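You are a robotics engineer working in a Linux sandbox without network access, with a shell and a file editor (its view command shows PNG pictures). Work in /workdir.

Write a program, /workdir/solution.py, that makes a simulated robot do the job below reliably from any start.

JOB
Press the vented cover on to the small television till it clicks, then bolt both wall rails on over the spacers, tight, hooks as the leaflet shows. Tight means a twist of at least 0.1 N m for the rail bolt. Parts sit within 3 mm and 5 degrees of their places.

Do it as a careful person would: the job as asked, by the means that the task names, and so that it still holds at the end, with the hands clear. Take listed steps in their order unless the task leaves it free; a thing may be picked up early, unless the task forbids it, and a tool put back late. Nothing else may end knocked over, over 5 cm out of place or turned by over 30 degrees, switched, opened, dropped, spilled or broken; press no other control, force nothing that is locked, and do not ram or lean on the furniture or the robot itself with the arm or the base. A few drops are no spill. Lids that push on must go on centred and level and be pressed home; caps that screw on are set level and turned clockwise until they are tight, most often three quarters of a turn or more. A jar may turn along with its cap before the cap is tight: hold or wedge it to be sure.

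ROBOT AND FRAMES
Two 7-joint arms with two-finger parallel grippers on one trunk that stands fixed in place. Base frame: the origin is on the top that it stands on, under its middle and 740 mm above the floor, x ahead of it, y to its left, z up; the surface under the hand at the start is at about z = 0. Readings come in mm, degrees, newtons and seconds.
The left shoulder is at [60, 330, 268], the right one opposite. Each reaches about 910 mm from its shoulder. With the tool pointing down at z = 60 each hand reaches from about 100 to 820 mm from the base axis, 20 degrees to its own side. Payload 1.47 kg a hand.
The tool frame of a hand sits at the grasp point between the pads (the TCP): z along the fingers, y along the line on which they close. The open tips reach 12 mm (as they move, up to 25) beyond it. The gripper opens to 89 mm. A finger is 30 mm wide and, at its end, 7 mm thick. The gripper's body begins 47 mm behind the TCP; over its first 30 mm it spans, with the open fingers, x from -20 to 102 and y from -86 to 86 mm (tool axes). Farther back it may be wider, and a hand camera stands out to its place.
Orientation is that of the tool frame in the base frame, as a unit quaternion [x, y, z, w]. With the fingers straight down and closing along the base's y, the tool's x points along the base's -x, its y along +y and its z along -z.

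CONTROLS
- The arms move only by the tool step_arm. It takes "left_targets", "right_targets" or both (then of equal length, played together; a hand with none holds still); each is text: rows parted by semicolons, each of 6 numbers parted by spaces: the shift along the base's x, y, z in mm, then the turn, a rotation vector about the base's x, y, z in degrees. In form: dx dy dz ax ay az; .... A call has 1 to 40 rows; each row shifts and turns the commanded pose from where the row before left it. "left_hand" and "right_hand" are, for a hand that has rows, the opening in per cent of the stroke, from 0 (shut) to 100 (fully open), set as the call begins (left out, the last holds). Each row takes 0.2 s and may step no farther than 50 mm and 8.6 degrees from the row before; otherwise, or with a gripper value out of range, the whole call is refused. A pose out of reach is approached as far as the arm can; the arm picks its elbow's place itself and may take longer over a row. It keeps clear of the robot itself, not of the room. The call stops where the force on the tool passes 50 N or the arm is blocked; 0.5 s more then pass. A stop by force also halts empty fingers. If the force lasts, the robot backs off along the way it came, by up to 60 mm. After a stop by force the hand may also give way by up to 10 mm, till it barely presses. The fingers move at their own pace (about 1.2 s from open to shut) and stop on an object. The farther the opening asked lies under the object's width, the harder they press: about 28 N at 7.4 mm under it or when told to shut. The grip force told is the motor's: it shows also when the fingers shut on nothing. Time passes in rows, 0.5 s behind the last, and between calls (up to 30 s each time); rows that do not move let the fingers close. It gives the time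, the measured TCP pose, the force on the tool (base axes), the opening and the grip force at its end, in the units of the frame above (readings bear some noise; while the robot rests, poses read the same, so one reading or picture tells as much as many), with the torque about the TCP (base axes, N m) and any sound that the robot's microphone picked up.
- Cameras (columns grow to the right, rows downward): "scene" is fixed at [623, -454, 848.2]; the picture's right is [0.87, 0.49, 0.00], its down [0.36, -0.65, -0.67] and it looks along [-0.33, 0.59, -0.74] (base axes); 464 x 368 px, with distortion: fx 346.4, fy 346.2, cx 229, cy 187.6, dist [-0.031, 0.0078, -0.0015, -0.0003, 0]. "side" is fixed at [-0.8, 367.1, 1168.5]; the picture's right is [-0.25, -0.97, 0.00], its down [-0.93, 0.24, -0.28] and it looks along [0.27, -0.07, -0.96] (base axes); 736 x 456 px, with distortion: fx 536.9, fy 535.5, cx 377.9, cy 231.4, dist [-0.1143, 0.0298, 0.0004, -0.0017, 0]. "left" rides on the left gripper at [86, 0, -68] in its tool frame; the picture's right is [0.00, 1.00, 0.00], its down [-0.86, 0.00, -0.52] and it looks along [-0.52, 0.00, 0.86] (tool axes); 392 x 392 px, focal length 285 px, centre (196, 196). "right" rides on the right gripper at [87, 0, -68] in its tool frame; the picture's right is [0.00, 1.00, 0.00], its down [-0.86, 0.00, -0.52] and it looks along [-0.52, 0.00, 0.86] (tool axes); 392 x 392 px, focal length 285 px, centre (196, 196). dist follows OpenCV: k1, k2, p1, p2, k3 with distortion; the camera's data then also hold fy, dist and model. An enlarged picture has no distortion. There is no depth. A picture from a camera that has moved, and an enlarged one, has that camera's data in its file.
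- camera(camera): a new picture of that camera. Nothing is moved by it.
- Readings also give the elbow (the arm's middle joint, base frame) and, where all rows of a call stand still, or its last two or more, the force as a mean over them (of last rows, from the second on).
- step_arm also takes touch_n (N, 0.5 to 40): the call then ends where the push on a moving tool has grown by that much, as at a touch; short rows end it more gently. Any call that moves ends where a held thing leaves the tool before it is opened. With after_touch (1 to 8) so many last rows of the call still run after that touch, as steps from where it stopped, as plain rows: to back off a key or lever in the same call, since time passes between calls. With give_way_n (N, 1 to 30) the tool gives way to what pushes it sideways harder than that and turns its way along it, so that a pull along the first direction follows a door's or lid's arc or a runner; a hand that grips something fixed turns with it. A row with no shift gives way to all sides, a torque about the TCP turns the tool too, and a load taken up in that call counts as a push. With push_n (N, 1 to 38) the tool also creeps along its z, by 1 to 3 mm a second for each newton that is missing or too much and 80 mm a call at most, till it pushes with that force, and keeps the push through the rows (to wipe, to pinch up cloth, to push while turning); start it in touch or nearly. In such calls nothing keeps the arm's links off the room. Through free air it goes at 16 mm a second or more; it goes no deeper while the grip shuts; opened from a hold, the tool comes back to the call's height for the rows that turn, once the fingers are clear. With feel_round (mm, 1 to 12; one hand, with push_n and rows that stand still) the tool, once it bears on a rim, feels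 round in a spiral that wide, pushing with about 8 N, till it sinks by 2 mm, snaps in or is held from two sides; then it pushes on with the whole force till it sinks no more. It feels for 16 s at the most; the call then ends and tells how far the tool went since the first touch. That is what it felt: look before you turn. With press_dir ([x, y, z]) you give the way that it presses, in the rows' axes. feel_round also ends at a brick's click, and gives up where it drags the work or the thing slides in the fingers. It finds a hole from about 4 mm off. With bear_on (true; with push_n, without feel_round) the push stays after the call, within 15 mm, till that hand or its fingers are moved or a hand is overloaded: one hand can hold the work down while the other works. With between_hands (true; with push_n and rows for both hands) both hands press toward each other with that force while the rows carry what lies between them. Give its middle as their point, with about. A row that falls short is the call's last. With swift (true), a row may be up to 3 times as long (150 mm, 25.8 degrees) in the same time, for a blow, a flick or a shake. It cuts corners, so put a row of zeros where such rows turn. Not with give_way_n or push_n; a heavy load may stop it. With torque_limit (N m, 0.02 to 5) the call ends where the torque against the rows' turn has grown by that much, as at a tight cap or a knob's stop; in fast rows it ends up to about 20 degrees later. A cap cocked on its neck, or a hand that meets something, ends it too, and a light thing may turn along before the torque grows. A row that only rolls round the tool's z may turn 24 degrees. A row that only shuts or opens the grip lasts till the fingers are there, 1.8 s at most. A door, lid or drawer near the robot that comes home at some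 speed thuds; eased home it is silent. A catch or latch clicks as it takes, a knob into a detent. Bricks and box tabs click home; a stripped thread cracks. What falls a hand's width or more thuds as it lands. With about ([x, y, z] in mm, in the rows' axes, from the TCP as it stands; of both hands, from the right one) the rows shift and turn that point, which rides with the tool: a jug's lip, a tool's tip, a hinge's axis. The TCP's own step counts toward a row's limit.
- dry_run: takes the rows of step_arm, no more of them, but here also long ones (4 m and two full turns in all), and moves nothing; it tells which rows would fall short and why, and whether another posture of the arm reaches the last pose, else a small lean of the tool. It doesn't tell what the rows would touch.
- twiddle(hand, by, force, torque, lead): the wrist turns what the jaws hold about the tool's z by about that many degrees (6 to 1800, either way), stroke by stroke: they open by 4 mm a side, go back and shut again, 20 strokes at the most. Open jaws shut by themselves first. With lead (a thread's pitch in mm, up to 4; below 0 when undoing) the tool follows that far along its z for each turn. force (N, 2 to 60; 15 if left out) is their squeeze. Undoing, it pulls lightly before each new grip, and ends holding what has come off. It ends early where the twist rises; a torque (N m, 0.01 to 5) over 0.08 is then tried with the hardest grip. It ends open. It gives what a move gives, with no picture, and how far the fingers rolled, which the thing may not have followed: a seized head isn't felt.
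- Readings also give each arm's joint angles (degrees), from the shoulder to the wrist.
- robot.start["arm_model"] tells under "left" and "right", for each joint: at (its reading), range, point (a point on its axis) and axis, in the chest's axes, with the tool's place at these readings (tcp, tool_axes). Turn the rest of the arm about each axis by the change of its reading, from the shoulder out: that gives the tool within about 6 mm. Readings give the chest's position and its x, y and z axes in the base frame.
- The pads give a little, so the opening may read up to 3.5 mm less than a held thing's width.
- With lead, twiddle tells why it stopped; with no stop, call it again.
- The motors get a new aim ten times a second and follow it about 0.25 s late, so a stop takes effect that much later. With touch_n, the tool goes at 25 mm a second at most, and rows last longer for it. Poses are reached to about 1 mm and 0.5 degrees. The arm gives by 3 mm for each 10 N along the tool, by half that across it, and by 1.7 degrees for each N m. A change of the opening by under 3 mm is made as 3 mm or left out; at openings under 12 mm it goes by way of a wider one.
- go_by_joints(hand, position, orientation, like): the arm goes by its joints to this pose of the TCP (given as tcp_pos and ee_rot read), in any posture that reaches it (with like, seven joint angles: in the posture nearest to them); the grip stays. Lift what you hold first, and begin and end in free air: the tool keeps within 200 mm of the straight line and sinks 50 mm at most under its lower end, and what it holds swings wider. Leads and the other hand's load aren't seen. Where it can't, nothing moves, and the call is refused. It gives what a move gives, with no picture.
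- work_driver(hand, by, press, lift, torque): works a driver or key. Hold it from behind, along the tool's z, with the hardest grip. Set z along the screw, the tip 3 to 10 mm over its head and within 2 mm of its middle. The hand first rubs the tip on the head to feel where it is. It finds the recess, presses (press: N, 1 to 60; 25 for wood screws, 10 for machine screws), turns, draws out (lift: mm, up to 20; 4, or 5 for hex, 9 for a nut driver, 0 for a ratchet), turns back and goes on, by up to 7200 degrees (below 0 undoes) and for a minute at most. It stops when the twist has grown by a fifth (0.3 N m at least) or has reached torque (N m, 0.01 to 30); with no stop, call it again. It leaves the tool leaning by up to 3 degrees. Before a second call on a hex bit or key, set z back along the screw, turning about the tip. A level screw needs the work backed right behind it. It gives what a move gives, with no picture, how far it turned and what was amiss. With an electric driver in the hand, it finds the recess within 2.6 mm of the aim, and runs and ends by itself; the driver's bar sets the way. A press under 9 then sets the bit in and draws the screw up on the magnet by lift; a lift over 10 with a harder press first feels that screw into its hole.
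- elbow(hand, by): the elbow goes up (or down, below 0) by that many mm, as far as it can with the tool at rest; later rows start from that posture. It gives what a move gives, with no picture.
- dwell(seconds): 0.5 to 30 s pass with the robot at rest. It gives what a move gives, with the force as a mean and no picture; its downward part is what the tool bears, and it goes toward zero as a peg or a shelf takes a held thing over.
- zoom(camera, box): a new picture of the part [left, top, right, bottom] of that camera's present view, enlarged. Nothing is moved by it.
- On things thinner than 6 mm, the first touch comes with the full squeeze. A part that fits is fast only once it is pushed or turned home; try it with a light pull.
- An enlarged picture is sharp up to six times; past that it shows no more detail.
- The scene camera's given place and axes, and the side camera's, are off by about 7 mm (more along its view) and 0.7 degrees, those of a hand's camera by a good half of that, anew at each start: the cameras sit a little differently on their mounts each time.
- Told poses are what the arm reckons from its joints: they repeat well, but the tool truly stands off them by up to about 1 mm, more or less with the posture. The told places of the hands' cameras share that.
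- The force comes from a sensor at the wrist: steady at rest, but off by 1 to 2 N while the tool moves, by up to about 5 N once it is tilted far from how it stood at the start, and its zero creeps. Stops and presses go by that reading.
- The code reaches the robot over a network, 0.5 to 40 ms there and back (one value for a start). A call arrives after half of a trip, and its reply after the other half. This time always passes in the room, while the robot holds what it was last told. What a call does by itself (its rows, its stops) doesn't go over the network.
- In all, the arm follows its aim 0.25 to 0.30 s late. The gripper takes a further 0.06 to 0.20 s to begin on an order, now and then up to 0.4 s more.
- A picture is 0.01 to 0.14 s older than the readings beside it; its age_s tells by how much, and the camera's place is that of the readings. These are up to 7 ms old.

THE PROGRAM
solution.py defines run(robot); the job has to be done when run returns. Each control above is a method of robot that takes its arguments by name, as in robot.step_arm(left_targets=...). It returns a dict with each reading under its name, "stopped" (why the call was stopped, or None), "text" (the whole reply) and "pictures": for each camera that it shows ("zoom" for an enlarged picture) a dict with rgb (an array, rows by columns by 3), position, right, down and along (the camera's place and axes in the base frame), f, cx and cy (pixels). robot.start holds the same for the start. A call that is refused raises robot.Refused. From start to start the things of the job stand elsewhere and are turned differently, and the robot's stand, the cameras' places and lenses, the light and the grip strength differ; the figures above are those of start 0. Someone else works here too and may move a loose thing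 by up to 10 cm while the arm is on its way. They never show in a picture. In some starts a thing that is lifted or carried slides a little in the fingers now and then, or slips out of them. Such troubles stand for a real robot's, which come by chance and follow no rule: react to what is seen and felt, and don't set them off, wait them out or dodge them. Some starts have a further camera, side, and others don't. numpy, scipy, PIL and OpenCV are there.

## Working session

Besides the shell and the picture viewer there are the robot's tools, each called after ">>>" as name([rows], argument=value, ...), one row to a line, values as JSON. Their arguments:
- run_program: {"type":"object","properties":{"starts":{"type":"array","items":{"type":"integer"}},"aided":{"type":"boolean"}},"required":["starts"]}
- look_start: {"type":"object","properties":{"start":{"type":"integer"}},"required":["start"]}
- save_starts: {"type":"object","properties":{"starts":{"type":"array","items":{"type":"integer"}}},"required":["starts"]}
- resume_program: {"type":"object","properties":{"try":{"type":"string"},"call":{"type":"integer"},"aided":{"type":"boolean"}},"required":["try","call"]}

Start 0 reads:
time: 0.0
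left_tcp_pos: [377.6, 517.4, 308.4]
left_ee_rot: [0.0, 1.0, -0.001, 0.0]
left_ft_force: [0.0, 0.0, 0.0]
left_wrist_torque: [0.0, 0.0, 0.0]
left_opening: 88.8
left_finger_force: 0.1
left_joint angles: [-45.2, -22.0, 12.1, 124.9, 4.7, 76.7, 145.1]
left_elbow: [24.1, 278.0, 559.0]
right_tcp_pos: [388.6, 50.3, 292.3]
right_ee_rot: [0.0, 1.0, 0.001, 0.001]
right_ft_force: [0.0, 0.0, 0.0]
right_wrist_torque: [0.0, 0.0, 0.0]
right_opening: 88.8
right_finger_force: 0.1
right_joint angles: [44.7, 4.5, 4.7, 101.1, -0.4, 74.3, -130.5]
right_elbow: [110.0, -274.0, 556.0]
chest position: [-0.0, 0.0, 268.0]
chest axes: [[1.0, -0.0002, 0.0], [0.0002, 1.0, 0.0], [0.0, 0.0, 1.0]]
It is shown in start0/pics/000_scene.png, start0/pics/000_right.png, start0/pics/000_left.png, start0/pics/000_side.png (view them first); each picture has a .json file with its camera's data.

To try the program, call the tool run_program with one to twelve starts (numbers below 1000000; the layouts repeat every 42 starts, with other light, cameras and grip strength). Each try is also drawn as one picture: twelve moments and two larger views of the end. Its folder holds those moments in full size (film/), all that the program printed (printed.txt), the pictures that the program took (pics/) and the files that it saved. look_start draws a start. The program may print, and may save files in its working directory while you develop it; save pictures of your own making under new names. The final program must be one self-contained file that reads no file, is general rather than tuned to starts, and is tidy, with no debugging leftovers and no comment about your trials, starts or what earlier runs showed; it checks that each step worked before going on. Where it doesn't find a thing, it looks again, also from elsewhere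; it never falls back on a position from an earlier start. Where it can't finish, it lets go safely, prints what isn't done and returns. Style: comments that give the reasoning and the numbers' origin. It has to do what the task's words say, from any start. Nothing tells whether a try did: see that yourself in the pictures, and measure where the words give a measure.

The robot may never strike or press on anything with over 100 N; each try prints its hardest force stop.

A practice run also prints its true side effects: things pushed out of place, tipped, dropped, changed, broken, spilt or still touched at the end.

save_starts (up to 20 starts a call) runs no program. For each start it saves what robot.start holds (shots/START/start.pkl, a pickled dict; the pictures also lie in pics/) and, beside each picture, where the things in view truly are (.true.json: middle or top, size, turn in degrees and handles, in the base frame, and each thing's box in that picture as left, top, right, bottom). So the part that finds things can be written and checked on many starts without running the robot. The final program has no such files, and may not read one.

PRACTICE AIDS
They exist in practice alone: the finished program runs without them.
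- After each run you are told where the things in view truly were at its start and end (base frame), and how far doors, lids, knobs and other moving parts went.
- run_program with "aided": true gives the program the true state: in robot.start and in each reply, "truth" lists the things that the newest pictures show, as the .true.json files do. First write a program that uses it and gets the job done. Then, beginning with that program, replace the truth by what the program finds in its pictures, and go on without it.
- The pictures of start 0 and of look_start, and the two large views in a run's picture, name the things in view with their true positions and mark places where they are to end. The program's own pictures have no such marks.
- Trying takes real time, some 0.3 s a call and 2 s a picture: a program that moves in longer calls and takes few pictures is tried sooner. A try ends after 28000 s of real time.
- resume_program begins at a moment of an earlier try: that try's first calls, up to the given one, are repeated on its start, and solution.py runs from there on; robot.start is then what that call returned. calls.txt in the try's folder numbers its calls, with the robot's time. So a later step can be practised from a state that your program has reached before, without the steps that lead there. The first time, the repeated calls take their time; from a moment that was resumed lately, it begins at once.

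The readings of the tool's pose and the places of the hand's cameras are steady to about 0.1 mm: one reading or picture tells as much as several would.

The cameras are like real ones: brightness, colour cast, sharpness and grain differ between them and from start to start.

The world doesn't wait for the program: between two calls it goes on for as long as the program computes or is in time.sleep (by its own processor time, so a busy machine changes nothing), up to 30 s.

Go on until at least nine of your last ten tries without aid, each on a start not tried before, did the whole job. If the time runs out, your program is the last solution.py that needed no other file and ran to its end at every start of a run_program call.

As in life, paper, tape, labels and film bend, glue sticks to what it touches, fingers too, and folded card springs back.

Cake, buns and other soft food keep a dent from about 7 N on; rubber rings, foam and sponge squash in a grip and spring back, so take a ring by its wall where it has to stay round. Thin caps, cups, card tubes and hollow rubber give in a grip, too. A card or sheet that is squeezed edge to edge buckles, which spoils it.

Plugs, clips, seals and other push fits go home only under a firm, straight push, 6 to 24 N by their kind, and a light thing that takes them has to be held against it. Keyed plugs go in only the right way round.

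```bash
cd /workdir; ls -laR . | head -60; for f in start0/pics/*.json; do echo $f; cat $f; echo; done
```

```text
.:
total 16
drwxr-xr-x  4 agent agent 4096 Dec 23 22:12 .
drwxr-xr-x 22 root  root  4096 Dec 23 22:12 ..
drwxr-xr-x  2 agent agent 4096 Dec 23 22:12 pics
drwxr-xr-x  3 agent agent 4096 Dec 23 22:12 start0

./pics:
total 8
drwxr-xr-x 2 agent agent 4096 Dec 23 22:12 .
drwxr-xr-x 4 agent agent 4096 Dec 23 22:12 ..

./start0:
total 12
drwxr-xr-x 3 agent agent 4096 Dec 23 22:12 .
drwxr-xr-x 4 agent agent 4096 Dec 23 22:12 ..
drwxr-xr-x 2 agent agent 4096 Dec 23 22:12 pics

./start0/pics:
total 1112
drwxr-xr-x 2 agent agent   4096 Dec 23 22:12 .
drwxr-xr-x 3 agent agent   4096 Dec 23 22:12 ..
-rw-r--r-- 1 agent agent    193 Jan  1  1970 000_left.json
-rw-r--r-- 1 agent agent 196924 Jan  1  1970 000_left.png
-rw-r--r-- 1 agent agent    192 Jan  1  1970 000_right.json
-rw-r--r-- 1 agent agent 206407 Jan  1  1970 000_right.png
-rw-r--r-- 1 agent agent    273 Jan  1  1970 000_scene.json
-rw-r--r-- 1 agent agent 283531 Jan  1  1970 000_scene.png
-rw-r--r-- 1 agent agent    275 Jan  1  1970 000_side.json
-rw-r--r-- 1 agent agent 415050 Jan  1  1970 000_side.png
start0/pics/000_left.json
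{"position": [291.3, 517.7, 376.5], "right": [-0.0014, 1.0, -0.0001], "down": [0.8566, 0.0012, 0.5159], "along": [0.5159, 0.0006, -0.8566], "f": 284.6, "cx": 196.0, "cy": 196.0, "age_s": 0.109}
start0/pics/000_right.json
{"position": [301.1, 49.9, 359.9], "right": [-0.0013, 1.0, 0.0029], "down": [0.8551, -0.0003, 0.5184], "along": [0.5184, 0.0031, -0.8551], "f": 284.6, "cx": 196.0, "cy": 196.0, "age_s": 0.111}
start0/pics/000_scene.json
{"position": [623.0, -454.0, 848.2], "right": [0.8728, 0.488, 0.0], "down": [0.3621, -0.6476, -0.6705], "along": [-0.3272, 0.5852, -0.7419], "f": 346.4, "cx": 229.0, "cy": 187.6, "fy": 346.2, "dist": [-0.031, 0.0078, -0.0015, -0.0003, 0], "model": "radial", "age_s": 0.139}
start0/pics/000_side.json
{"position": [-0.8, 367.1, 1168.5], "right": [-0.2452, -0.9695, 0.0], "down": [-0.9311, 0.2355, -0.2784], "along": [0.2699, -0.0683, -0.9605], "f": 536.9, "cx": 377.9, "cy": 231.4, "fy": 535.5, "dist": [-0.1143, 0.0298, 0.0004, -0.0017, 0], "model": "radial", "age_s": 0.123}
```

View /workdir/start0/pics/000_scene.png

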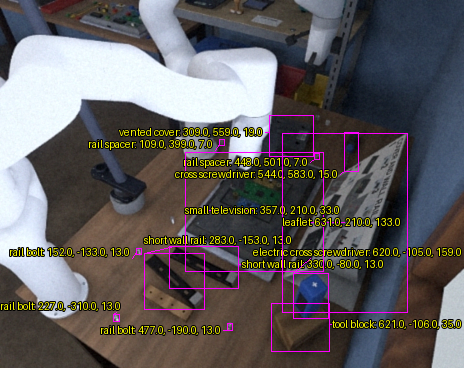

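View /workdir/start0/pics/000_right.png

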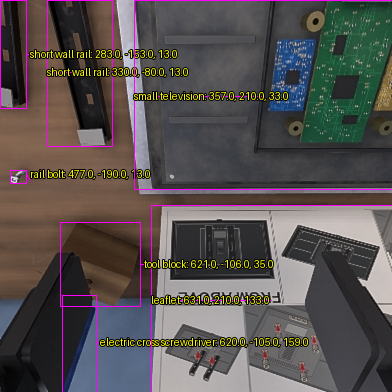

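View /workdir/start0/pics/000_left.png

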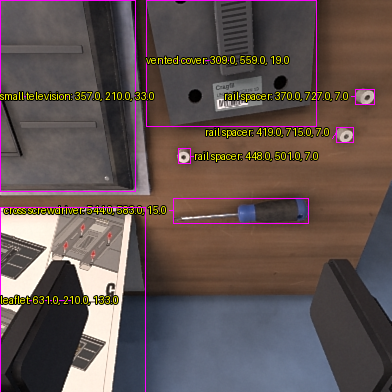

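View /workdir/start0/pics/000_side.png

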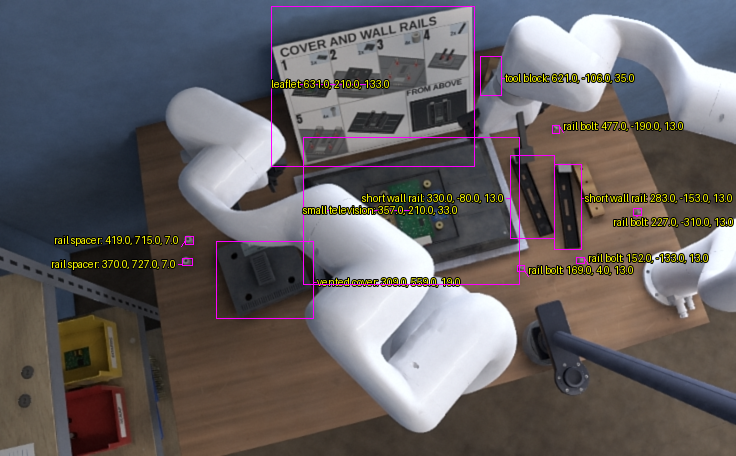

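>>> save_starts(starts=[0,1,2,3,4,5,6,7,8,9,10,11,12,13,14,15,16,17,18,19])

```text
shots/0: start.pkl, pics/000_scene.true.json, pics/000_right.true.json, pics/000_left.true.json, pics/000_side.true.json
shots/1: start.pkl, pics/000_scene.true.json, pics/000_right.true.json, pics/000_left.true.json, pics/000_side.true.json
shots/2: start.pkl, pics/000_scene.true.json, pics/000_right.true.json, pics/000_left.true.json, pics/000_side.true.json
shots/3: start.pkl, pics/000_scene.true.json, pics/000_right.true.json, pics/000_left.true.json, pics/000_side.true.json
shots/4: start.pkl, pics/000_scene.true.json, pics/000_right.true.json, pics/000_left.true.json, pics/000_side.true.json
shots/5: start.pkl, pics/000_scene.true.json, pics/000_right.true.json, pics/000_left.true.json, pics/000_side.true.json
shots/6: start.pkl, pics/000_scene.true.json, pics/000_right.true.json, pics/000_left.true.json, pics/000_side.true.json
shots/7: start.pkl, pics/000_scene.true.json, pics/000_right.true.json, pics/000_left.true.json, pics/000_side.true.json
shots/8: start.pkl, pics/000_scene.true.json, pics/000_right.true.json, pics/000_left.true.json, pics/000_side.true.json
shots/9: start.pkl, pics/000_scene.true.json, pics/000_right.true.json, pics/000_left.true.json, pics/000_side.true.json
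shots/10: start.pkl, pics/000_scene.true.json, pics/000_right.true.json, pics/000_left.true.json, pics/000_side.true.json
shots/11: start.pkl, pics/000_scene.true.json, pics/000_right.true.json, pics/000_left.true.json, pics/000_side.true.json
shots/12: start.pkl, pics/000_scene.true.json, pics/000_right.true.json, pics/000_left.true.json, pics/000_side.true.json
shots/13: start.pkl, pics/000_scene.true.json, pics/000_right.true.json, pics/000_left.true.json, pics/000_side.true.json
shots/14: start.pkl, pics/000_scene.true.json, pics/000_right.true.json, pics/000_left.true.json, pics/000_side.true.json
shots/15: start.pkl, pics/000_scene.true.json, pics/000_right.true.json, pics/000_left.true.json, pics/000_side.true.json
shots/16: start.pkl, pics/000_scene.true.json, pics/000_right.true.json, pics/000_left.true.json, pics/000_side.true.json
shots/17: start.pkl, pics/000_scene.true.json, pics/000_right.true.json, pics/000_left.true.json, pics/000_side.true.json
shots/18: start.pkl, pics/000_scene.true.json, pics/000_right.true.json, pics/000_left.true.json, pics/000_side.true.json
shots/19: start.pkl, pics/000_scene.true.json, pics/000_right.true.json, pics/000_left.true.json, pics/000_side.true.json
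```

```bash
cd /workdir; nproc; free -g; python3 -V; python3 -c "import cv2, scipy, numpy; print(cv2.__version__, scipy.__version__, numpy.__version__)"; pip list 2>/dev/null
```

```text
2
               total        used        free      shared  buff/cache   available
Mem:               3           0           3           0           0           3
Swap:              0           0           0
Python 3.13.15
4.12.0 1.16.1 2.3.5
```

```bash
cd /workdir; ls -R shots/0; for c in scene right left side; do echo == $c; cat shots/0/pics/000_$c.true.json; echo; done; python3 -c "
import pickle
s=pickle.load(open('shots/0/start.pkl','rb'))
for k,v in s.items():
    if k=='pictures':
        for c,p in v.items(): print(c,{a:(b if a!='rgb' else b.shape) for a,b in p.items()})
    else: print(k,repr(v))
"
```

```text
shots/0:
pics
start.pkl

shots/0/pics:
000_left.json
000_left.png
000_left.true.json
000_right.json
000_right.png
000_right.true.json
000_scene.json
000_scene.png
000_scene.true.json
000_side.json
000_side.png
000_side.true.json
== scene
{"time_s": 0.0, "things": [{"name": "rail spacer", "centre": [448.0, 501.0, 7.0], "size": [16.0, 16.0, 14.0], "yaw": 147.0, "tilt": 0, "foot_top_z": [0.0, 14.0], "box": [314, 153, 319, 159]}, {"name": "rail spacer", "centre": [109.0, 399.0, 7.0], "size": [16.0, 16.0, 14.0], "yaw": 117.0, "tilt": 0, "foot_top_z": [0.0, 14.0], "box": [219, 139, 224, 145]}, {"name": "rail spacer", "centre": [419.0, 715.0, 7.0], "size": [16.0, 16.0, 14.0], "yaw": -97.0, "tilt": 0, "foot_top_z": [0.0, 14.0]}, {"name": "rail spacer", "centre": [370.0, 727.0, 7.0], "size": [16.0, 16.0, 14.0], "yaw": -1.0, "tilt": 0, "foot_top_z": [0.0, 14.0]}, {"name": "short wall rail", "centre": [330.0, -80.0, 13.0], "size": [34.0, 200.0, 26.0], "yaw": -88.0, "tilt": 0, "foot_top_z":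 [0.0, 26.0], "box": [169, 246, 238, 288]}, {"name": "short wall rail", "centre": [283.0, -153.0, 13.0], "size": [34.0, 200.0, 26.0], "yaw": -103.0, "tilt": 0, "foot_top_z": [0.0, 26.0], "box": [144, 253, 204, 309]}, {"name": "vented cover", "centre": [309.0, 559.0, 19.0], "size": [170.0, 160.0, 39.0], "yaw": 98.0, "tilt": 0, "foot_top_z": [0.0, 39.0], "box": [269, 115, 313, 156]}, {"name": "rail bolt", "centre": [227.0, -310.0, 13.0], "size": [11.0, 11.0, 26.0], "yaw": 180.0, "tilt": 0, "foot_top_z": [0.0, 26.0], "box": [113, 314, 119, 321]}, {"name": "rail bolt", "centre": [169.0, 4.0, 13.0], "size": [11.0, 11.0, 26.0], "yaw": 62.0, "tilt": 0, "foot_top_z": [0.0, 26.0]}, {"name": "rail bolt", "centre": [477.0, -190.0, 13.0], "size": [11.0, 11.0, 26.0], "yaw": 119.0, "tilt": 0, "foot_top_z": [0.0, 26.0], "box": [227, 323, 232, 330]}, {"name": "rail bolt", "centre": [152.0, -133.0, 13.0], "size": [11.0, 11.0, 26.0], "yaw": 131.0, "tilt": 0, "foot_top_z": [0.0, 26.0], "box": [136, 248, 141, 254]}, {"name": "electric cross screwdriver", "centre": [620.0, -105.0, 159.0], "size": [42.0, 42.0, 134.0], "yaw": -119.0, "tilt": 0, "foot_top_z": [92.0, 226.0], "box": [293, 273, 328, 318]}, {"name": "small television", "centre": [357.0, 210.0, 33.0], "size": [440.0, 276.0, 45.0], "yaw": -90.0, "tilt": 0, "foot_top_z": [10.0, 55.0], "box": [185, 152, 323, 271]}, {"name": "cross screwdriver", "centre": [544.0, 583.0, 15.0], "size": [204.0, 34.0, 31.0], "yaw": -82.0, "tilt": 0, "foot_top_z": [0.0, 31.0], "handles": [[536.0, 639.0, 15.0]], "box": [344, 132, 358, 171]}, {"name": "leaflet", "centre": [631.0, 210.0, 133.0], "size": [420.0, 193.0, 265.0], "yaw": -90.0, "tilt": 0, "foot_top_z": [0.0, 265.0], "box": [282, 133, 407, 312]}, {"name": "tool block", "centre": [621.0, -106.0, 35.0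], "size": [105.0, 70.0, 70.0], "yaw": -119.0, "tilt": 0, "foot_top_z": [0.0, 70.0], "box": [271, 303, 329, 351]}]}
== right
{"time_s": 0.0, "things": [{"name": "rail spacer", "centre": [448.0, 501.0, 7.0], "size": [16.0, 16.0, 14.0], "yaw": 147.0, "tilt": 0, "foot_top_z": [0.0, 14.0]}, {"name": "rail spacer", "centre": [109.0, 399.0, 7.0], "size": [16.0, 16.0, 14.0], "yaw": 117.0, "tilt": 0, "foot_top_z": [0.0, 14.0]}, {"name": "rail spacer", "centre": [419.0, 715.0, 7.0], "size": [16.0, 16.0, 14.0], "yaw": -97.0, "tilt": 0, "foot_top_z": [0.0, 14.0]}, {"name": "rail spacer", "centre": [370.0, 727.0, 7.0], "size": [16.0, 16.0, 14.0], "yaw": -1.0, "tilt": 0, "foot_top_z": [0.0, 14.0]}, {"name": "short wall rail", "centre": [330.0, -80.0, 13.0], "size": [34.0, 200.0, 26.0], "yaw": -88.0, "tilt": 0, "foot_top_z": [0.0, 26.0], "box": [47, 0, 112, 146]}, {"name": "short wall rail", "centre": [283.0, -153.0, 13.0], "size": [34.0, 200.0, 26.0], "yaw": -103.0, "tilt": 0, "foot_top_z": [0.0, 26.0], "box": [0, 0, 26, 108]}, {"name": "vented cover", "centre": [309.0, 559.0, 19.0], "size": [170.0, 160.0, 39.0], "yaw": 98.0, "tilt": 0, "foot_top_z": [0.0, 39.0]}, {"name": "rail bolt", "centre": [227.0, -310.0, 13.0], "size": [11.0, 11.0, 26.0], "yaw": 180.0, "tilt": 0, "foot_top_z": [0.0, 26.0]}, {"name": "rail bolt", "centre": [169.0, 4.0, 13.0], "size": [11.0, 11.0, 26.0], "yaw": 62.0, "tilt": 0, "foot_top_z": [0.0, 26.0]}, {"name": "rail bolt", "centre": [477.0, -190.0, 13.0], "size": [11.0, 11.0, 26.0], "yaw": 119.0, "tilt": 0, "foot_top_z": [0.0, 26.0], "box": [10, 170, 26, 183]}, {"name": "rail bolt", "centre": [152.0, -133.0, 13.0], "size": [11.0, 11.0, 26.0], "yaw": 131.0, "tilt": 0, "foot_top_z": [0.0, 26.0]}, {"name": "electric cross screwdriver", "centre": [620.0, -105.0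, 159.0], "size": [42.0, 42.0, 134.0], "yaw": -119.0, "tilt": 0, "foot_top_z": [92.0, 226.0], "box": [62, 295, 96, 392]}, {"name": "small television", "centre": [357.0, 210.0, 33.0], "size": [440.0, 276.0, 45.0], "yaw": -90.0, "tilt": 0, "foot_top_z": [10.0, 55.0], "box": [134, 0, 392, 189]}, {"name": "cross screwdriver", "centre": [544.0, 583.0, 15.0], "size": [204.0, 34.0, 31.0], "yaw": -82.0, "tilt": 0, "foot_top_z": [0.0, 31.0], "handles": [[536.0, 639.0, 15.0]]}, {"name": "leaflet", "centre": [631.0, 210.0, 133.0], "size": [420.0, 193.0, 265.0], "yaw": -90.0, "tilt": 0, "foot_top_z": [0.0, 265.0], "box": [151, 205, 392, 392]}, {"name": "tool block", "centre": [621.0, -106.0, 35.0], "size": [105.0, 70.0, 70.0], "yaw": -119.0, "tilt": 0, "foot_top_z": [0.0, 70.0], "box": [60, 222, 140, 306]}]}
== left
{"time_s": 0.0, "things": [{"name": "rail spacer", "centre": [448.0, 501.0, 7.0], "size": [16.0, 16.0, 14.0], "yaw": 147.0, "tilt": 0, "foot_top_z": [0.0, 14.0], "box": [178, 148, 190, 163]}, {"name": "rail spacer", "centre": [109.0, 399.0, 7.0], "size": [16.0, 16.0, 14.0], "yaw": 117.0, "tilt": 0, "foot_top_z": [0.0, 14.0]}, {"name": "rail spacer", "centre": [419.0, 715.0, 7.0], "size": [16.0, 16.0, 14.0], "yaw": -97.0, "tilt": 0, "foot_top_z": [0.0, 14.0], "box": [336, 127, 353, 142]}, {"name": "rail spacer", "centre": [370.0, 727.0, 7.0], "size": [16.0, 16.0, 14.0], "yaw": -1.0, "tilt": 0, "foot_top_z": [0.0, 14.0], "box": [355, 89, 374, 104]}, {"name": "short wall rail", "centre": [330.0, -80.0, 13.0], "size": [34.0, 200.0, 26.0], "yaw": -88.0, "tilt": 0, "foot_top_z": [0.0, 26.0]}, {"name": "short wall rail", "centre": [283.0, -153.0, 13.0], "size": [34.0, 200.0, 26.0], "yaw": -103.0, "tilt": 0, "foot_top_z": [0.0, 26.0]}, {"name": "vented cover", "centre": [309.0,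 559.0, 19.0], "size": [170.0, 160.0, 39.0], "yaw": 98.0, "tilt": 0, "foot_top_z": [0.0, 39.0], "box": [146, 0, 316, 126]}, {"name": "rail bolt", "centre": [227.0, -310.0, 13.0], "size": [11.0, 11.0, 26.0], "yaw": 180.0, "tilt": 0, "foot_top_z": [0.0, 26.0]}, {"name": "rail bolt", "centre": [169.0, 4.0, 13.0], "size": [11.0, 11.0, 26.0], "yaw": 62.0, "tilt": 0, "foot_top_z": [0.0, 26.0]}, {"name": "rail bolt", "centre": [477.0, -190.0, 13.0], "size": [11.0, 11.0, 26.0], "yaw": 119.0, "tilt": 0, "foot_top_z": [0.0, 26.0]}, {"name": "rail bolt", "centre": [152.0, -133.0, 13.0], "size": [11.0, 11.0, 26.0], "yaw": 131.0, "tilt": 0, "foot_top_z": [0.0, 26.0]}, {"name": "electric cross screwdriver", "centre": [620.0, -105.0, 159.0], "size": [42.0, 42.0, 134.0], "yaw": -119.0, "tilt": 0, "foot_top_z": [92.0, 226.0]}, {"name": "small television", "centre": [357.0, 210.0, 33.0], "size": [440.0, 276.0, 45.0], "yaw": -90.0, "tilt": 0, "foot_top_z": [10.0, 55.0], "box": [0, 0, 135, 191]}, {"name": "cross screwdriver", "centre": [544.0, 583.0, 15.0], "size": [204.0, 34.0, 31.0], "yaw": -82.0, "tilt": 0, "foot_top_z": [0.0, 31.0], "handles": [[536.0, 639.0, 15.0]], "box": [173, 198, 308, 223]}, {"name": "leaflet", "centre": [631.0, 210.0, 133.0], "size": [420.0, 193.0, 265.0], "yaw": -90.0, "tilt": 0, "foot_top_z": [0.0, 265.0], "box": [0, 207, 145, 392]}, {"name": "tool block", "centre": [621.0, -106.0, 35.0], "size": [105.0, 70.0, 70.0], "yaw": -119.0, "tilt": 0, "foot_top_z": [0.0, 70.0]}]}
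== side
{"time_s": 0.0, "things": [{"name": "rail spacer", "centre": [448.0, 501.0, 7.0], "size": [16.0, 16.0, 14.0], "yaw": 147.0, "tilt": 0, "foot_top_z": [0.0, 14.0]}, {"name": "rail spacer", "centre": [109.0, 399.0, 7.0], "size": [16.0, 16.0, 14.0], "yaw": 117.0, "tilt": 0, "foot_top_z": [0.0, 14.0]}, {"name": "rail spacer", "centre": [419.0, 715.0, 7.0], "size": [16.0, 16.0, 14.0], "yaw": -97.0, "tilt": 0, "foot_top_z": [0.0, 14.0], "box": [185, 236, 193, 244]}, {"name": "rail spacer", "centre": [370.0, 727.0, 7.0], "size": [16.0, 16.0, 14.0], "yaw": -1.0, "tilt": 0, "foot_top_z": [0.0, 14.0], "box": [182, 258, 192, 265]}, {"name": "short wall rail", "centre": [330.0, -80.0, 13.0], "size": [34.0, 200.0, 26.0], "yaw": -88.0, "tilt": 0, "foot_top_z": [0.0, 26.0], "box": [510, 155, 554, 238]}, {"name": "short wall rail", "centre": [283.0, -153.0, 13.0], "size": [34.0, 200.0, 26.0], "yaw": -103.0, "tilt": 0, "foot_top_z": [0.0, 26.0], "box": [554, 164, 581, 249]}, {"name": "vented cover", "centre": [309.0, 559.0, 19.0], "size": [170.0, 160.0, 39.0], "yaw": 98.0, "tilt": 0, "foot_top_z": [0.0, 39.0], "box": [216, 241, 313, 318]}, {"name": "rail bolt", "centre": [227.0, -310.0, 13.0], "size": [11.0, 11.0, 26.0], "yaw": 180.0, "tilt": 0, "foot_top_z": [0.0, 26.0], "box": [633, 208, 641, 215]}, {"name": "rail bolt", "centre": [169.0, 4.0, 13.0], "size": [11.0, 11.0, 26.0], "yaw": 62.0, "tilt": 0, "foot_top_z": [0.0, 26.0], "box": [517, 265, 524, 271]}, {"name": "rail bolt", "centre": [477.0, -190.0, 13.0], "size": [11.0, 11.0, 26.0], "yaw": 119.0, "tilt": 0, "foot_top_z": [0.0, 26.0], "box": [552, 125, 559, 133]}, {"name": "rail bolt", "centre": [152.0, -133.0, 13.0], "size": [11.0, 11.0, 26.0], "yaw": 131.0, "tilt": 0, "foot_top_z": [0.0, 26.0], "box": [576, 257, 584, 263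]}, {"name": "electric cross screwdriver", "centre": [620.0, -105.0, 159.0], "size": [42.0, 42.0, 134.0], "yaw": -119.0, "tilt": 0, "foot_top_z": [92.0, 226.0]}, {"name": "small television", "centre": [357.0, 210.0, 33.0], "size": [440.0, 276.0, 45.0], "yaw": -90.0, "tilt": 0, "foot_top_z": [10.0, 55.0], "box": [303, 137, 519, 284]}, {"name": "cross screwdriver", "centre": [544.0, 583.0, 15.0], "size": [204.0, 34.0, 31.0], "yaw": -82.0, "tilt": 0, "foot_top_z": [0.0, 31.0], "handles": [[536.0, 639.0, 15.0]]}, {"name": "leaflet", "centre": [631.0, 210.0, 133.0], "size": [420.0, 193.0, 265.0], "yaw": -90.0, "tilt": 0, "foot_top_z": [0.0, 265.0], "box": [271, 6, 474, 166]}, {"name": "tool block", "centre": [621.0, -106.0, 35.0], "size": [105.0, 70.0, 70.0], "yaw": -119.0, "tilt": 0, "foot_top_z": [0.0, 70.0], "box": [480, 56, 501, 95]}]}
stopped None
text 'time: 0.0\nleft_tcp_pos: [377.6, 517.4, 308.4]\nleft_ee_rot: [0.0, 1.0, -0.001, 0.0]\nleft_ft_force: [0.0, 0.0, 0.0]\nleft_wrist_torque: [0.0, 0.0, 0.0]\nleft_opening: 88.8\nleft_finger_force: 0.1\nleft_joint angles: [-45.2, -22.0, 12.1, 124.9, 4.7, 76.7, 145.1]\nleft_elbow: [24.1, 278.0, 559.0]\nright_tcp_pos: [388.6, 50.3, 292.3]\nright_ee_rot: [0.0, 1.0, 0.001, 0.001]\nright_ft_force: [0.0, 0.0, 0.0]\nright_wrist_torque: [0.0, 0.0, 0.0]\nright_opening: 88.8\nright_finger_force: 0.1\nright_joint angles: [44.7, 4.5, 4.7, 101.1, -0.4, 74.3, -130.5]\nright_elbow: [110.0, -274.0, 556.0]\nchest position: [-0.0, 0.0, 268.0]\nchest axes: [[1.0, -0.0002, 0.0], [0.0002, 1.0, 0.0], [0.0, 0.0, 1.0]]'
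time 0.0
left_tcp_pos [377.6, 517.4, 308.4]
left_ee_rot [0.0, 1.0, -0.001, 0.0]
left_ft_force [0.0, 0.0, 0.0]
left_wrist_torque [0.0, 0.0, 0.0]
left_opening 88.8
left_finger_force 0.1
left_joint angles [-45.2, -22.0, 12.1, 124.9, 4.7, 76.7, 145.1]
left_elbow [24.1, 278.0, 559.0]
right_tcp_pos [388.6, 50.3, 292.3]
right_ee_rot [0.0, 1.0, 0.001, 0.001]
right_ft_force [0.0, 0.0, 0.0]
right_wrist_torque [0.0, 0.0, 0.0]
right_opening 88.8
right_finger_force 0.1
right_joint angles [44.7, 4.5, 4.7, 101.1, -0.4, 74.3, -130.5]
right_elbow [110.0, -274.0, 556.0]
chest position [-0.0, 0.0, 268.0]
chest axes [[1.0, -0.0002, 0.0], [0.0002, 1.0, 0.0], [0.0, 0.0, 1.0]]
scene {'position': array([ 623. , -454. ,  848.2]), 'right': array([0.8728, 0.488 , 0.    ]), 'down': array([ 0.3621, -0.6476, -0.6705]), 'along': array([-0.3272,  0.5852, -0.7419]), 'f': 346.4, 'cx': 229.0, 'cy': 187.6, 'fy': 346.2, 'dist': array([-0.031 ,  0.0078, -0.0015, -0.0003,  0.    ]), 'model': 'radial', 'age_s': 0.139, 'rgb': (368, 464, 3)}
right {'position': array([301.1,  49.9, 359.9]), 'right': array([-0.0013,  1.    ,  0.0029]), 'down': array([ 8.551e-01, -3.000e-04,  5.184e-01]), 'along': array([ 0.5184,  0.0031, -0.8551]), 'f': 284.6, 'cx': 196.0, 'cy': 196.0, 'age_s': 0.111, 'rgb': (392, 392, 3)}
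left {'position': array([291.3, 517.7, 376.5]), 'right': array([-1.4e-03,  1.0e+00, -1.0e-04]), 'down': array([0.8566, 0.0012, 0.5159]), 'along': array([ 5.159e-01,  6.000e-04, -8.566e-01]), 'f': 284.6, 'cx': 196.0, 'cy': 196.0, 'age_s': 0.109, 'rgb': (392, 392, 3)}
side {'position': array([-8.0000e-01,  3.6710e+02,  1.1685e+03]), 'right': array([-0.2452, -0.9695,  0.    ]), 'down': array([-0.9311,  0.2355, -0.2784]), 'along': array([ 0.2699, -0.0683, -0.9605]), 'f': 536.9, 'cx': 377.9, 'cy': 231.4, 'fy': 535.5, 'dist': array([-0.1143,  0.0298,  0.0004, -0.0017,  0.    ]), 'model': 'radial', 'age_s': 0.123, 'rgb': (456, 736, 3)}
arm_model {'left': {'at': [-45.16, -21.97, 12.13, 124.9, 4.66, 76.75, 145.05], 'range': [[-175.0, 175.0], [-116.0, 118.0], [-175.0, 175.0], [-3.0, 181.0], [-175.0, 175.0], [-95.0, 178.0], [-175.0, 175.0]], 'point': [[60.0, 330.0, 0.0], [60.0, 330.0, 0.0], [-17.3, 252.3, 271.8], [24.1, 278.2, 291.0], [315.4, 474.3, 287.1], [315.4, 474.3, 287.1], [377.6, 517.7, 190.0]], 'axis': [[0.0, 0.0, -1.0], [-0.7091, 0.7052, 0.0], [0.2639, 0.2653, -0.9274], [-0.5558, 0.8276, 0.0786], [-0.7975, -0.5575, 0.2306], [-0.5731, 0.8195, -0.0005], [0.0008, 0.0012, 1.0]], 'slides': [False, False, False, False, False, False, False], 'tcp': [377.5, 517.5, 40.2], 'tool_axes': [[-1.0, -0.0002, 0.0008], [-0.0002, 1.0, -0.0012], [-0.0008, -0.0012, -1.0]]}, 'right': {'at': [44.71, 4.47, 4.69, 101.08, -0.43, 74.31, -130.51], 'range': [[-175.0, 175.0], [-116.0, 118.0], [-175.0, 175.0], [-3.0, 181.0], [-175.0, 175.0], [-95.0, 178.0], [-175.0, 175.0]], 'point': [[60.0, -330.0, 0.0], [60.0, -330.0, 0.0], [76.2, -313.9, 292.1], [110.3, -274.2, 288.1], [338.5, -7.8, 271.0], [338.5, -7.8, 271.0], [388.1, 50.1, 174.2]], 'axis': [[0.0, 0.0, 1.0], [-0.7035, 0.7107, 0.0], [0.0554, 0.0549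, 0.997], [-0.7591, 0.6509, 0.0064], [0.6258, 0.7325, -0.2679], [-0.7605, 0.6494, -0.0008], [0.0023, 0.0014, -1.0]], 'slides': [False, False, False, False, False, False, False], 'tcp': [388.5, 50.3, 24.4], 'tool_axes': [[-1.0, -0.0002, -0.0023], [-0.0002, 1.0, 0.0014], [0.0023, 0.0014, -1.0]]}}
```

>>> save_starts(starts=[20,21,22,23,24,25,26,27,28,29,30,31,32,33,34,35,36,37,38,39])

```text
shots/20: start.pkl, pics/000_scene.true.json, pics/000_right.true.json, pics/000_left.true.json, pics/000_side.true.json
shots/21: start.pkl, pics/000_scene.true.json, pics/000_right.true.json, pics/000_left.true.json, pics/000_side.true.json
shots/22: start.pkl, pics/000_scene.true.json, pics/000_right.true.json, pics/000_left.true.json, pics/000_side.true.json
shots/23: start.pkl, pics/000_scene.true.json, pics/000_right.true.json, pics/000_left.true.json, pics/000_side.true.json
shots/24: start.pkl, pics/000_scene.true.json, pics/000_right.true.json, pics/000_left.true.json, pics/000_side.true.json
shots/25: start.pkl, pics/000_scene.true.json, pics/000_right.true.json, pics/000_left.true.json, pics/000_side.true.json
shots/26: start.pkl, pics/000_scene.true.json, pics/000_right.true.json, pics/000_left.true.json, pics/000_side.true.json
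shots/27: start.pkl, pics/000_scene.true.json, pics/000_right.true.json, pics/000_left.true.json, pics/000_side.true.json
shots/28: start.pkl, pics/000_scene.true.json, pics/000_right.true.json, pics/000_left.true.json, pics/000_side.true.json
shots/29: start.pkl, pics/000_scene.true.json, pics/000_right.true.json, pics/000_left.true.json, pics/000_side.true.json
shots/30: start.pkl, pics/000_scene.true.json, pics/000_right.true.json, pics/000_left.true.json, pics/000_side.true.json
shots/31: start.pkl, pics/000_scene.true.json, pics/000_right.true.json, pics/000_left.true.json, pics/000_side.true.json
shots/32: start.pkl, pics/000_scene.true.json, pics/000_right.true.json, pics/000_left.true.json, pics/000_side.true.json
shots/33: start.pkl, pics/000_scene.true.json, pics/000_right.true.json, pics/000_left.true.json, pics/000_side.true.json
shots/34: start.pkl, pics/000_scene.true.json, pics/000_right.true.json, pics/000_left.true.json, pics/000_side.true.json
shots/35: start.pkl, pics/000_scene.true.json, pics/000_right.true.json, pics/000_left.true.json, pics/000_side.true.json
shots/36: start.pkl, pics/000_scene.true.json, pics/000_right.true.json, pics/000_left.true.json, pics/000_side.true.json
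shots/37: start.pkl, pics/000_scene.true.json, pics/000_right.true.json, pics/000_left.true.json, pics/000_side.true.json
shots/38: start.pkl, pics/000_scene.true.json, pics/000_right.true.json, pics/000_left.true.json, pics/000_side.true.json
shots/39: start.pkl, pics/000_scene.true.json, pics/000_right.true.json, pics/000_left.true.json, pics/000_side.true.json
```

>>> save_starts(starts=[40,41,42,43,44,45,84,85])

```text
shots/40: start.pkl, pics/000_scene.true.json, pics/000_right.true.json, pics/000_left.true.json, pics/000_side.true.json
shots/41: start.pkl, pics/000_scene.true.json, pics/000_right.true.json, pics/000_left.true.json, pics/000_side.true.json
shots/42: start.pkl, pics/000_scene.true.json, pics/000_right.true.json, pics/000_left.true.json, pics/000_side.true.json
shots/43: start.pkl, pics/000_scene.true.json, pics/000_right.true.json, pics/000_left.true.json, pics/000_side.true.json
shots/44: start.pkl, pics/000_scene.true.json, pics/000_right.true.json, pics/000_left.true.json, pics/000_side.true.json
shots/45: start.pkl, pics/000_scene.true.json, pics/000_right.true.json, pics/000_left.true.json, pics/000_side.true.json
shots/84: start.pkl, pics/000_scene.true.json, pics/000_right.true.json, pics/000_left.true.json, pics/000_side.true.json
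shots/85: start.pkl, pics/000_scene.true.json, pics/000_right.true.json, pics/000_left.true.json, pics/000_side.true.json
```

```bash
cd /workdir; cat > /tmp/tab.py <<'E'
import json,pickle,glob,os
import numpy as np
for s in list(range(46))+[84,85]:
    if not os.path.exists(f'shots/{s}'): continue
    st=pickle.load(open(f'shots/{s}/start.pkl','rb'))
    th=json.load(open(f'shots/{s}/pics/000_scene.true.json'))['things']
    print(s, list(st['pictures'].keys()), st['left_tcp_pos'], st['right_tcp_pos'], st['chest position'])
    d={}
    for t in th: d.setdefault(t['name'],[]).append(t)
    for n,l in d.items():
        print('    ',n[:22].ljust(22),' '.join(f"({t['centre'][0]:.0f},{t['centre'][1]:.0f},{t['centre'][2]:.0f};{t['yaw']:.0f}{'T%d'%t['tilt'] if t['tilt'] else ''})" for t in l), l[0]['size'])
E
python3 /tmp/tab.py | head -150
```

```text
0 ['scene', 'right', 'left', 'side'] [377.6, 517.4, 308.4] [388.6, 50.3, 292.3] [-0.0, 0.0, 268.0]
     rail spacer            (448,501,7;147) (109,399,7;117) (419,715,7;-97) (370,727,7;-1) [16.0, 16.0, 14.0]
     short wall rail        (330,-80,13;-88) (283,-153,13;-103) [34.0, 200.0, 26.0]
     vented cover           (309,559,19;98) [170.0, 160.0, 39.0]
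     rail bolt              (227,-310,13;180) (169,4,13;62) (477,-190,13;119) (152,-133,13;131) [11.0, 11.0, 26.0]
     electric cross screwdr (620,-105,159;-119) [42.0, 42.0, 134.0]
     small television       (357,210,33;-90) [440.0, 276.0, 45.0]
     cross screwdriver      (544,583,15;-82) [204.0, 34.0, 31.0]
     leaflet                (631,210,133;-90) [420.0, 193.0, 265.0]
     tool block             (621,-106,35;-119) [105.0, 70.0, 70.0]
1 ['scene', 'right', 'left', 'side'] [393.3, 448.4, 316.9] [389.5, 38.4, 322.5] [-0.1, 0.1, 267.9]
     rail spacer            (364,669,7;159) (539,448,7;27) (485,637,7;161) (127,443,7;-172) [16.0, 16.0, 14.0]
     short wall rail        (210,-85,13;-88) (318,-145,13;92) [34.0, 200.0, 26.0]
     vented cover           (206,605,19;-70) [170.0, 160.0, 39.0]
     rail bolt              (107,67,13;-137) [11.0, 11.0, 26.0]
     electric cross screwdr (525,-151,159;-112) [42.0, 42.0, 134.0]Traceback (most recent call last):
  File "/tmp/tab.py", line 11, in <module>
    print('    ',n[:22].ljust(22),' '.join(f"({t['centre'][0]:.0f},{t['centre'][1]:.0f},{t['centre'][2]:.0f};{t['yaw']:.0f}{'T%d'%t['tilt'] if t['tilt'] else ''})" for t in l), l[0]['size'])
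                                  ~~~~~~~~^^^^^^^^^^^^^^^^^^^^^^^^^^^^^^^^^^^^^^^^^^^^^^^^^^^^^^^^^^^^^^^^^^^^^^^^^^^^^^^^^^^^^^^^^^^^^^^^^^^^^^^^^^^^^^^^^^^^^^^^^^^^^^^^^^^^^
  File "/tmp/tab.py", line 11, in <genexpr>
    print('    ',n[:22].ljust(22),' '.join(f"({t['centre'][0]:.0f},{t['centre'][1]:.0f},{t['centre'][2]:.0f};{t['yaw']:.0f}{'T%d'%t['tilt'] if t['tilt'] else ''})" for t in l), l[0]['size'])
                                                                                                              ~^^^^^^^
KeyError: 'yaw'
```

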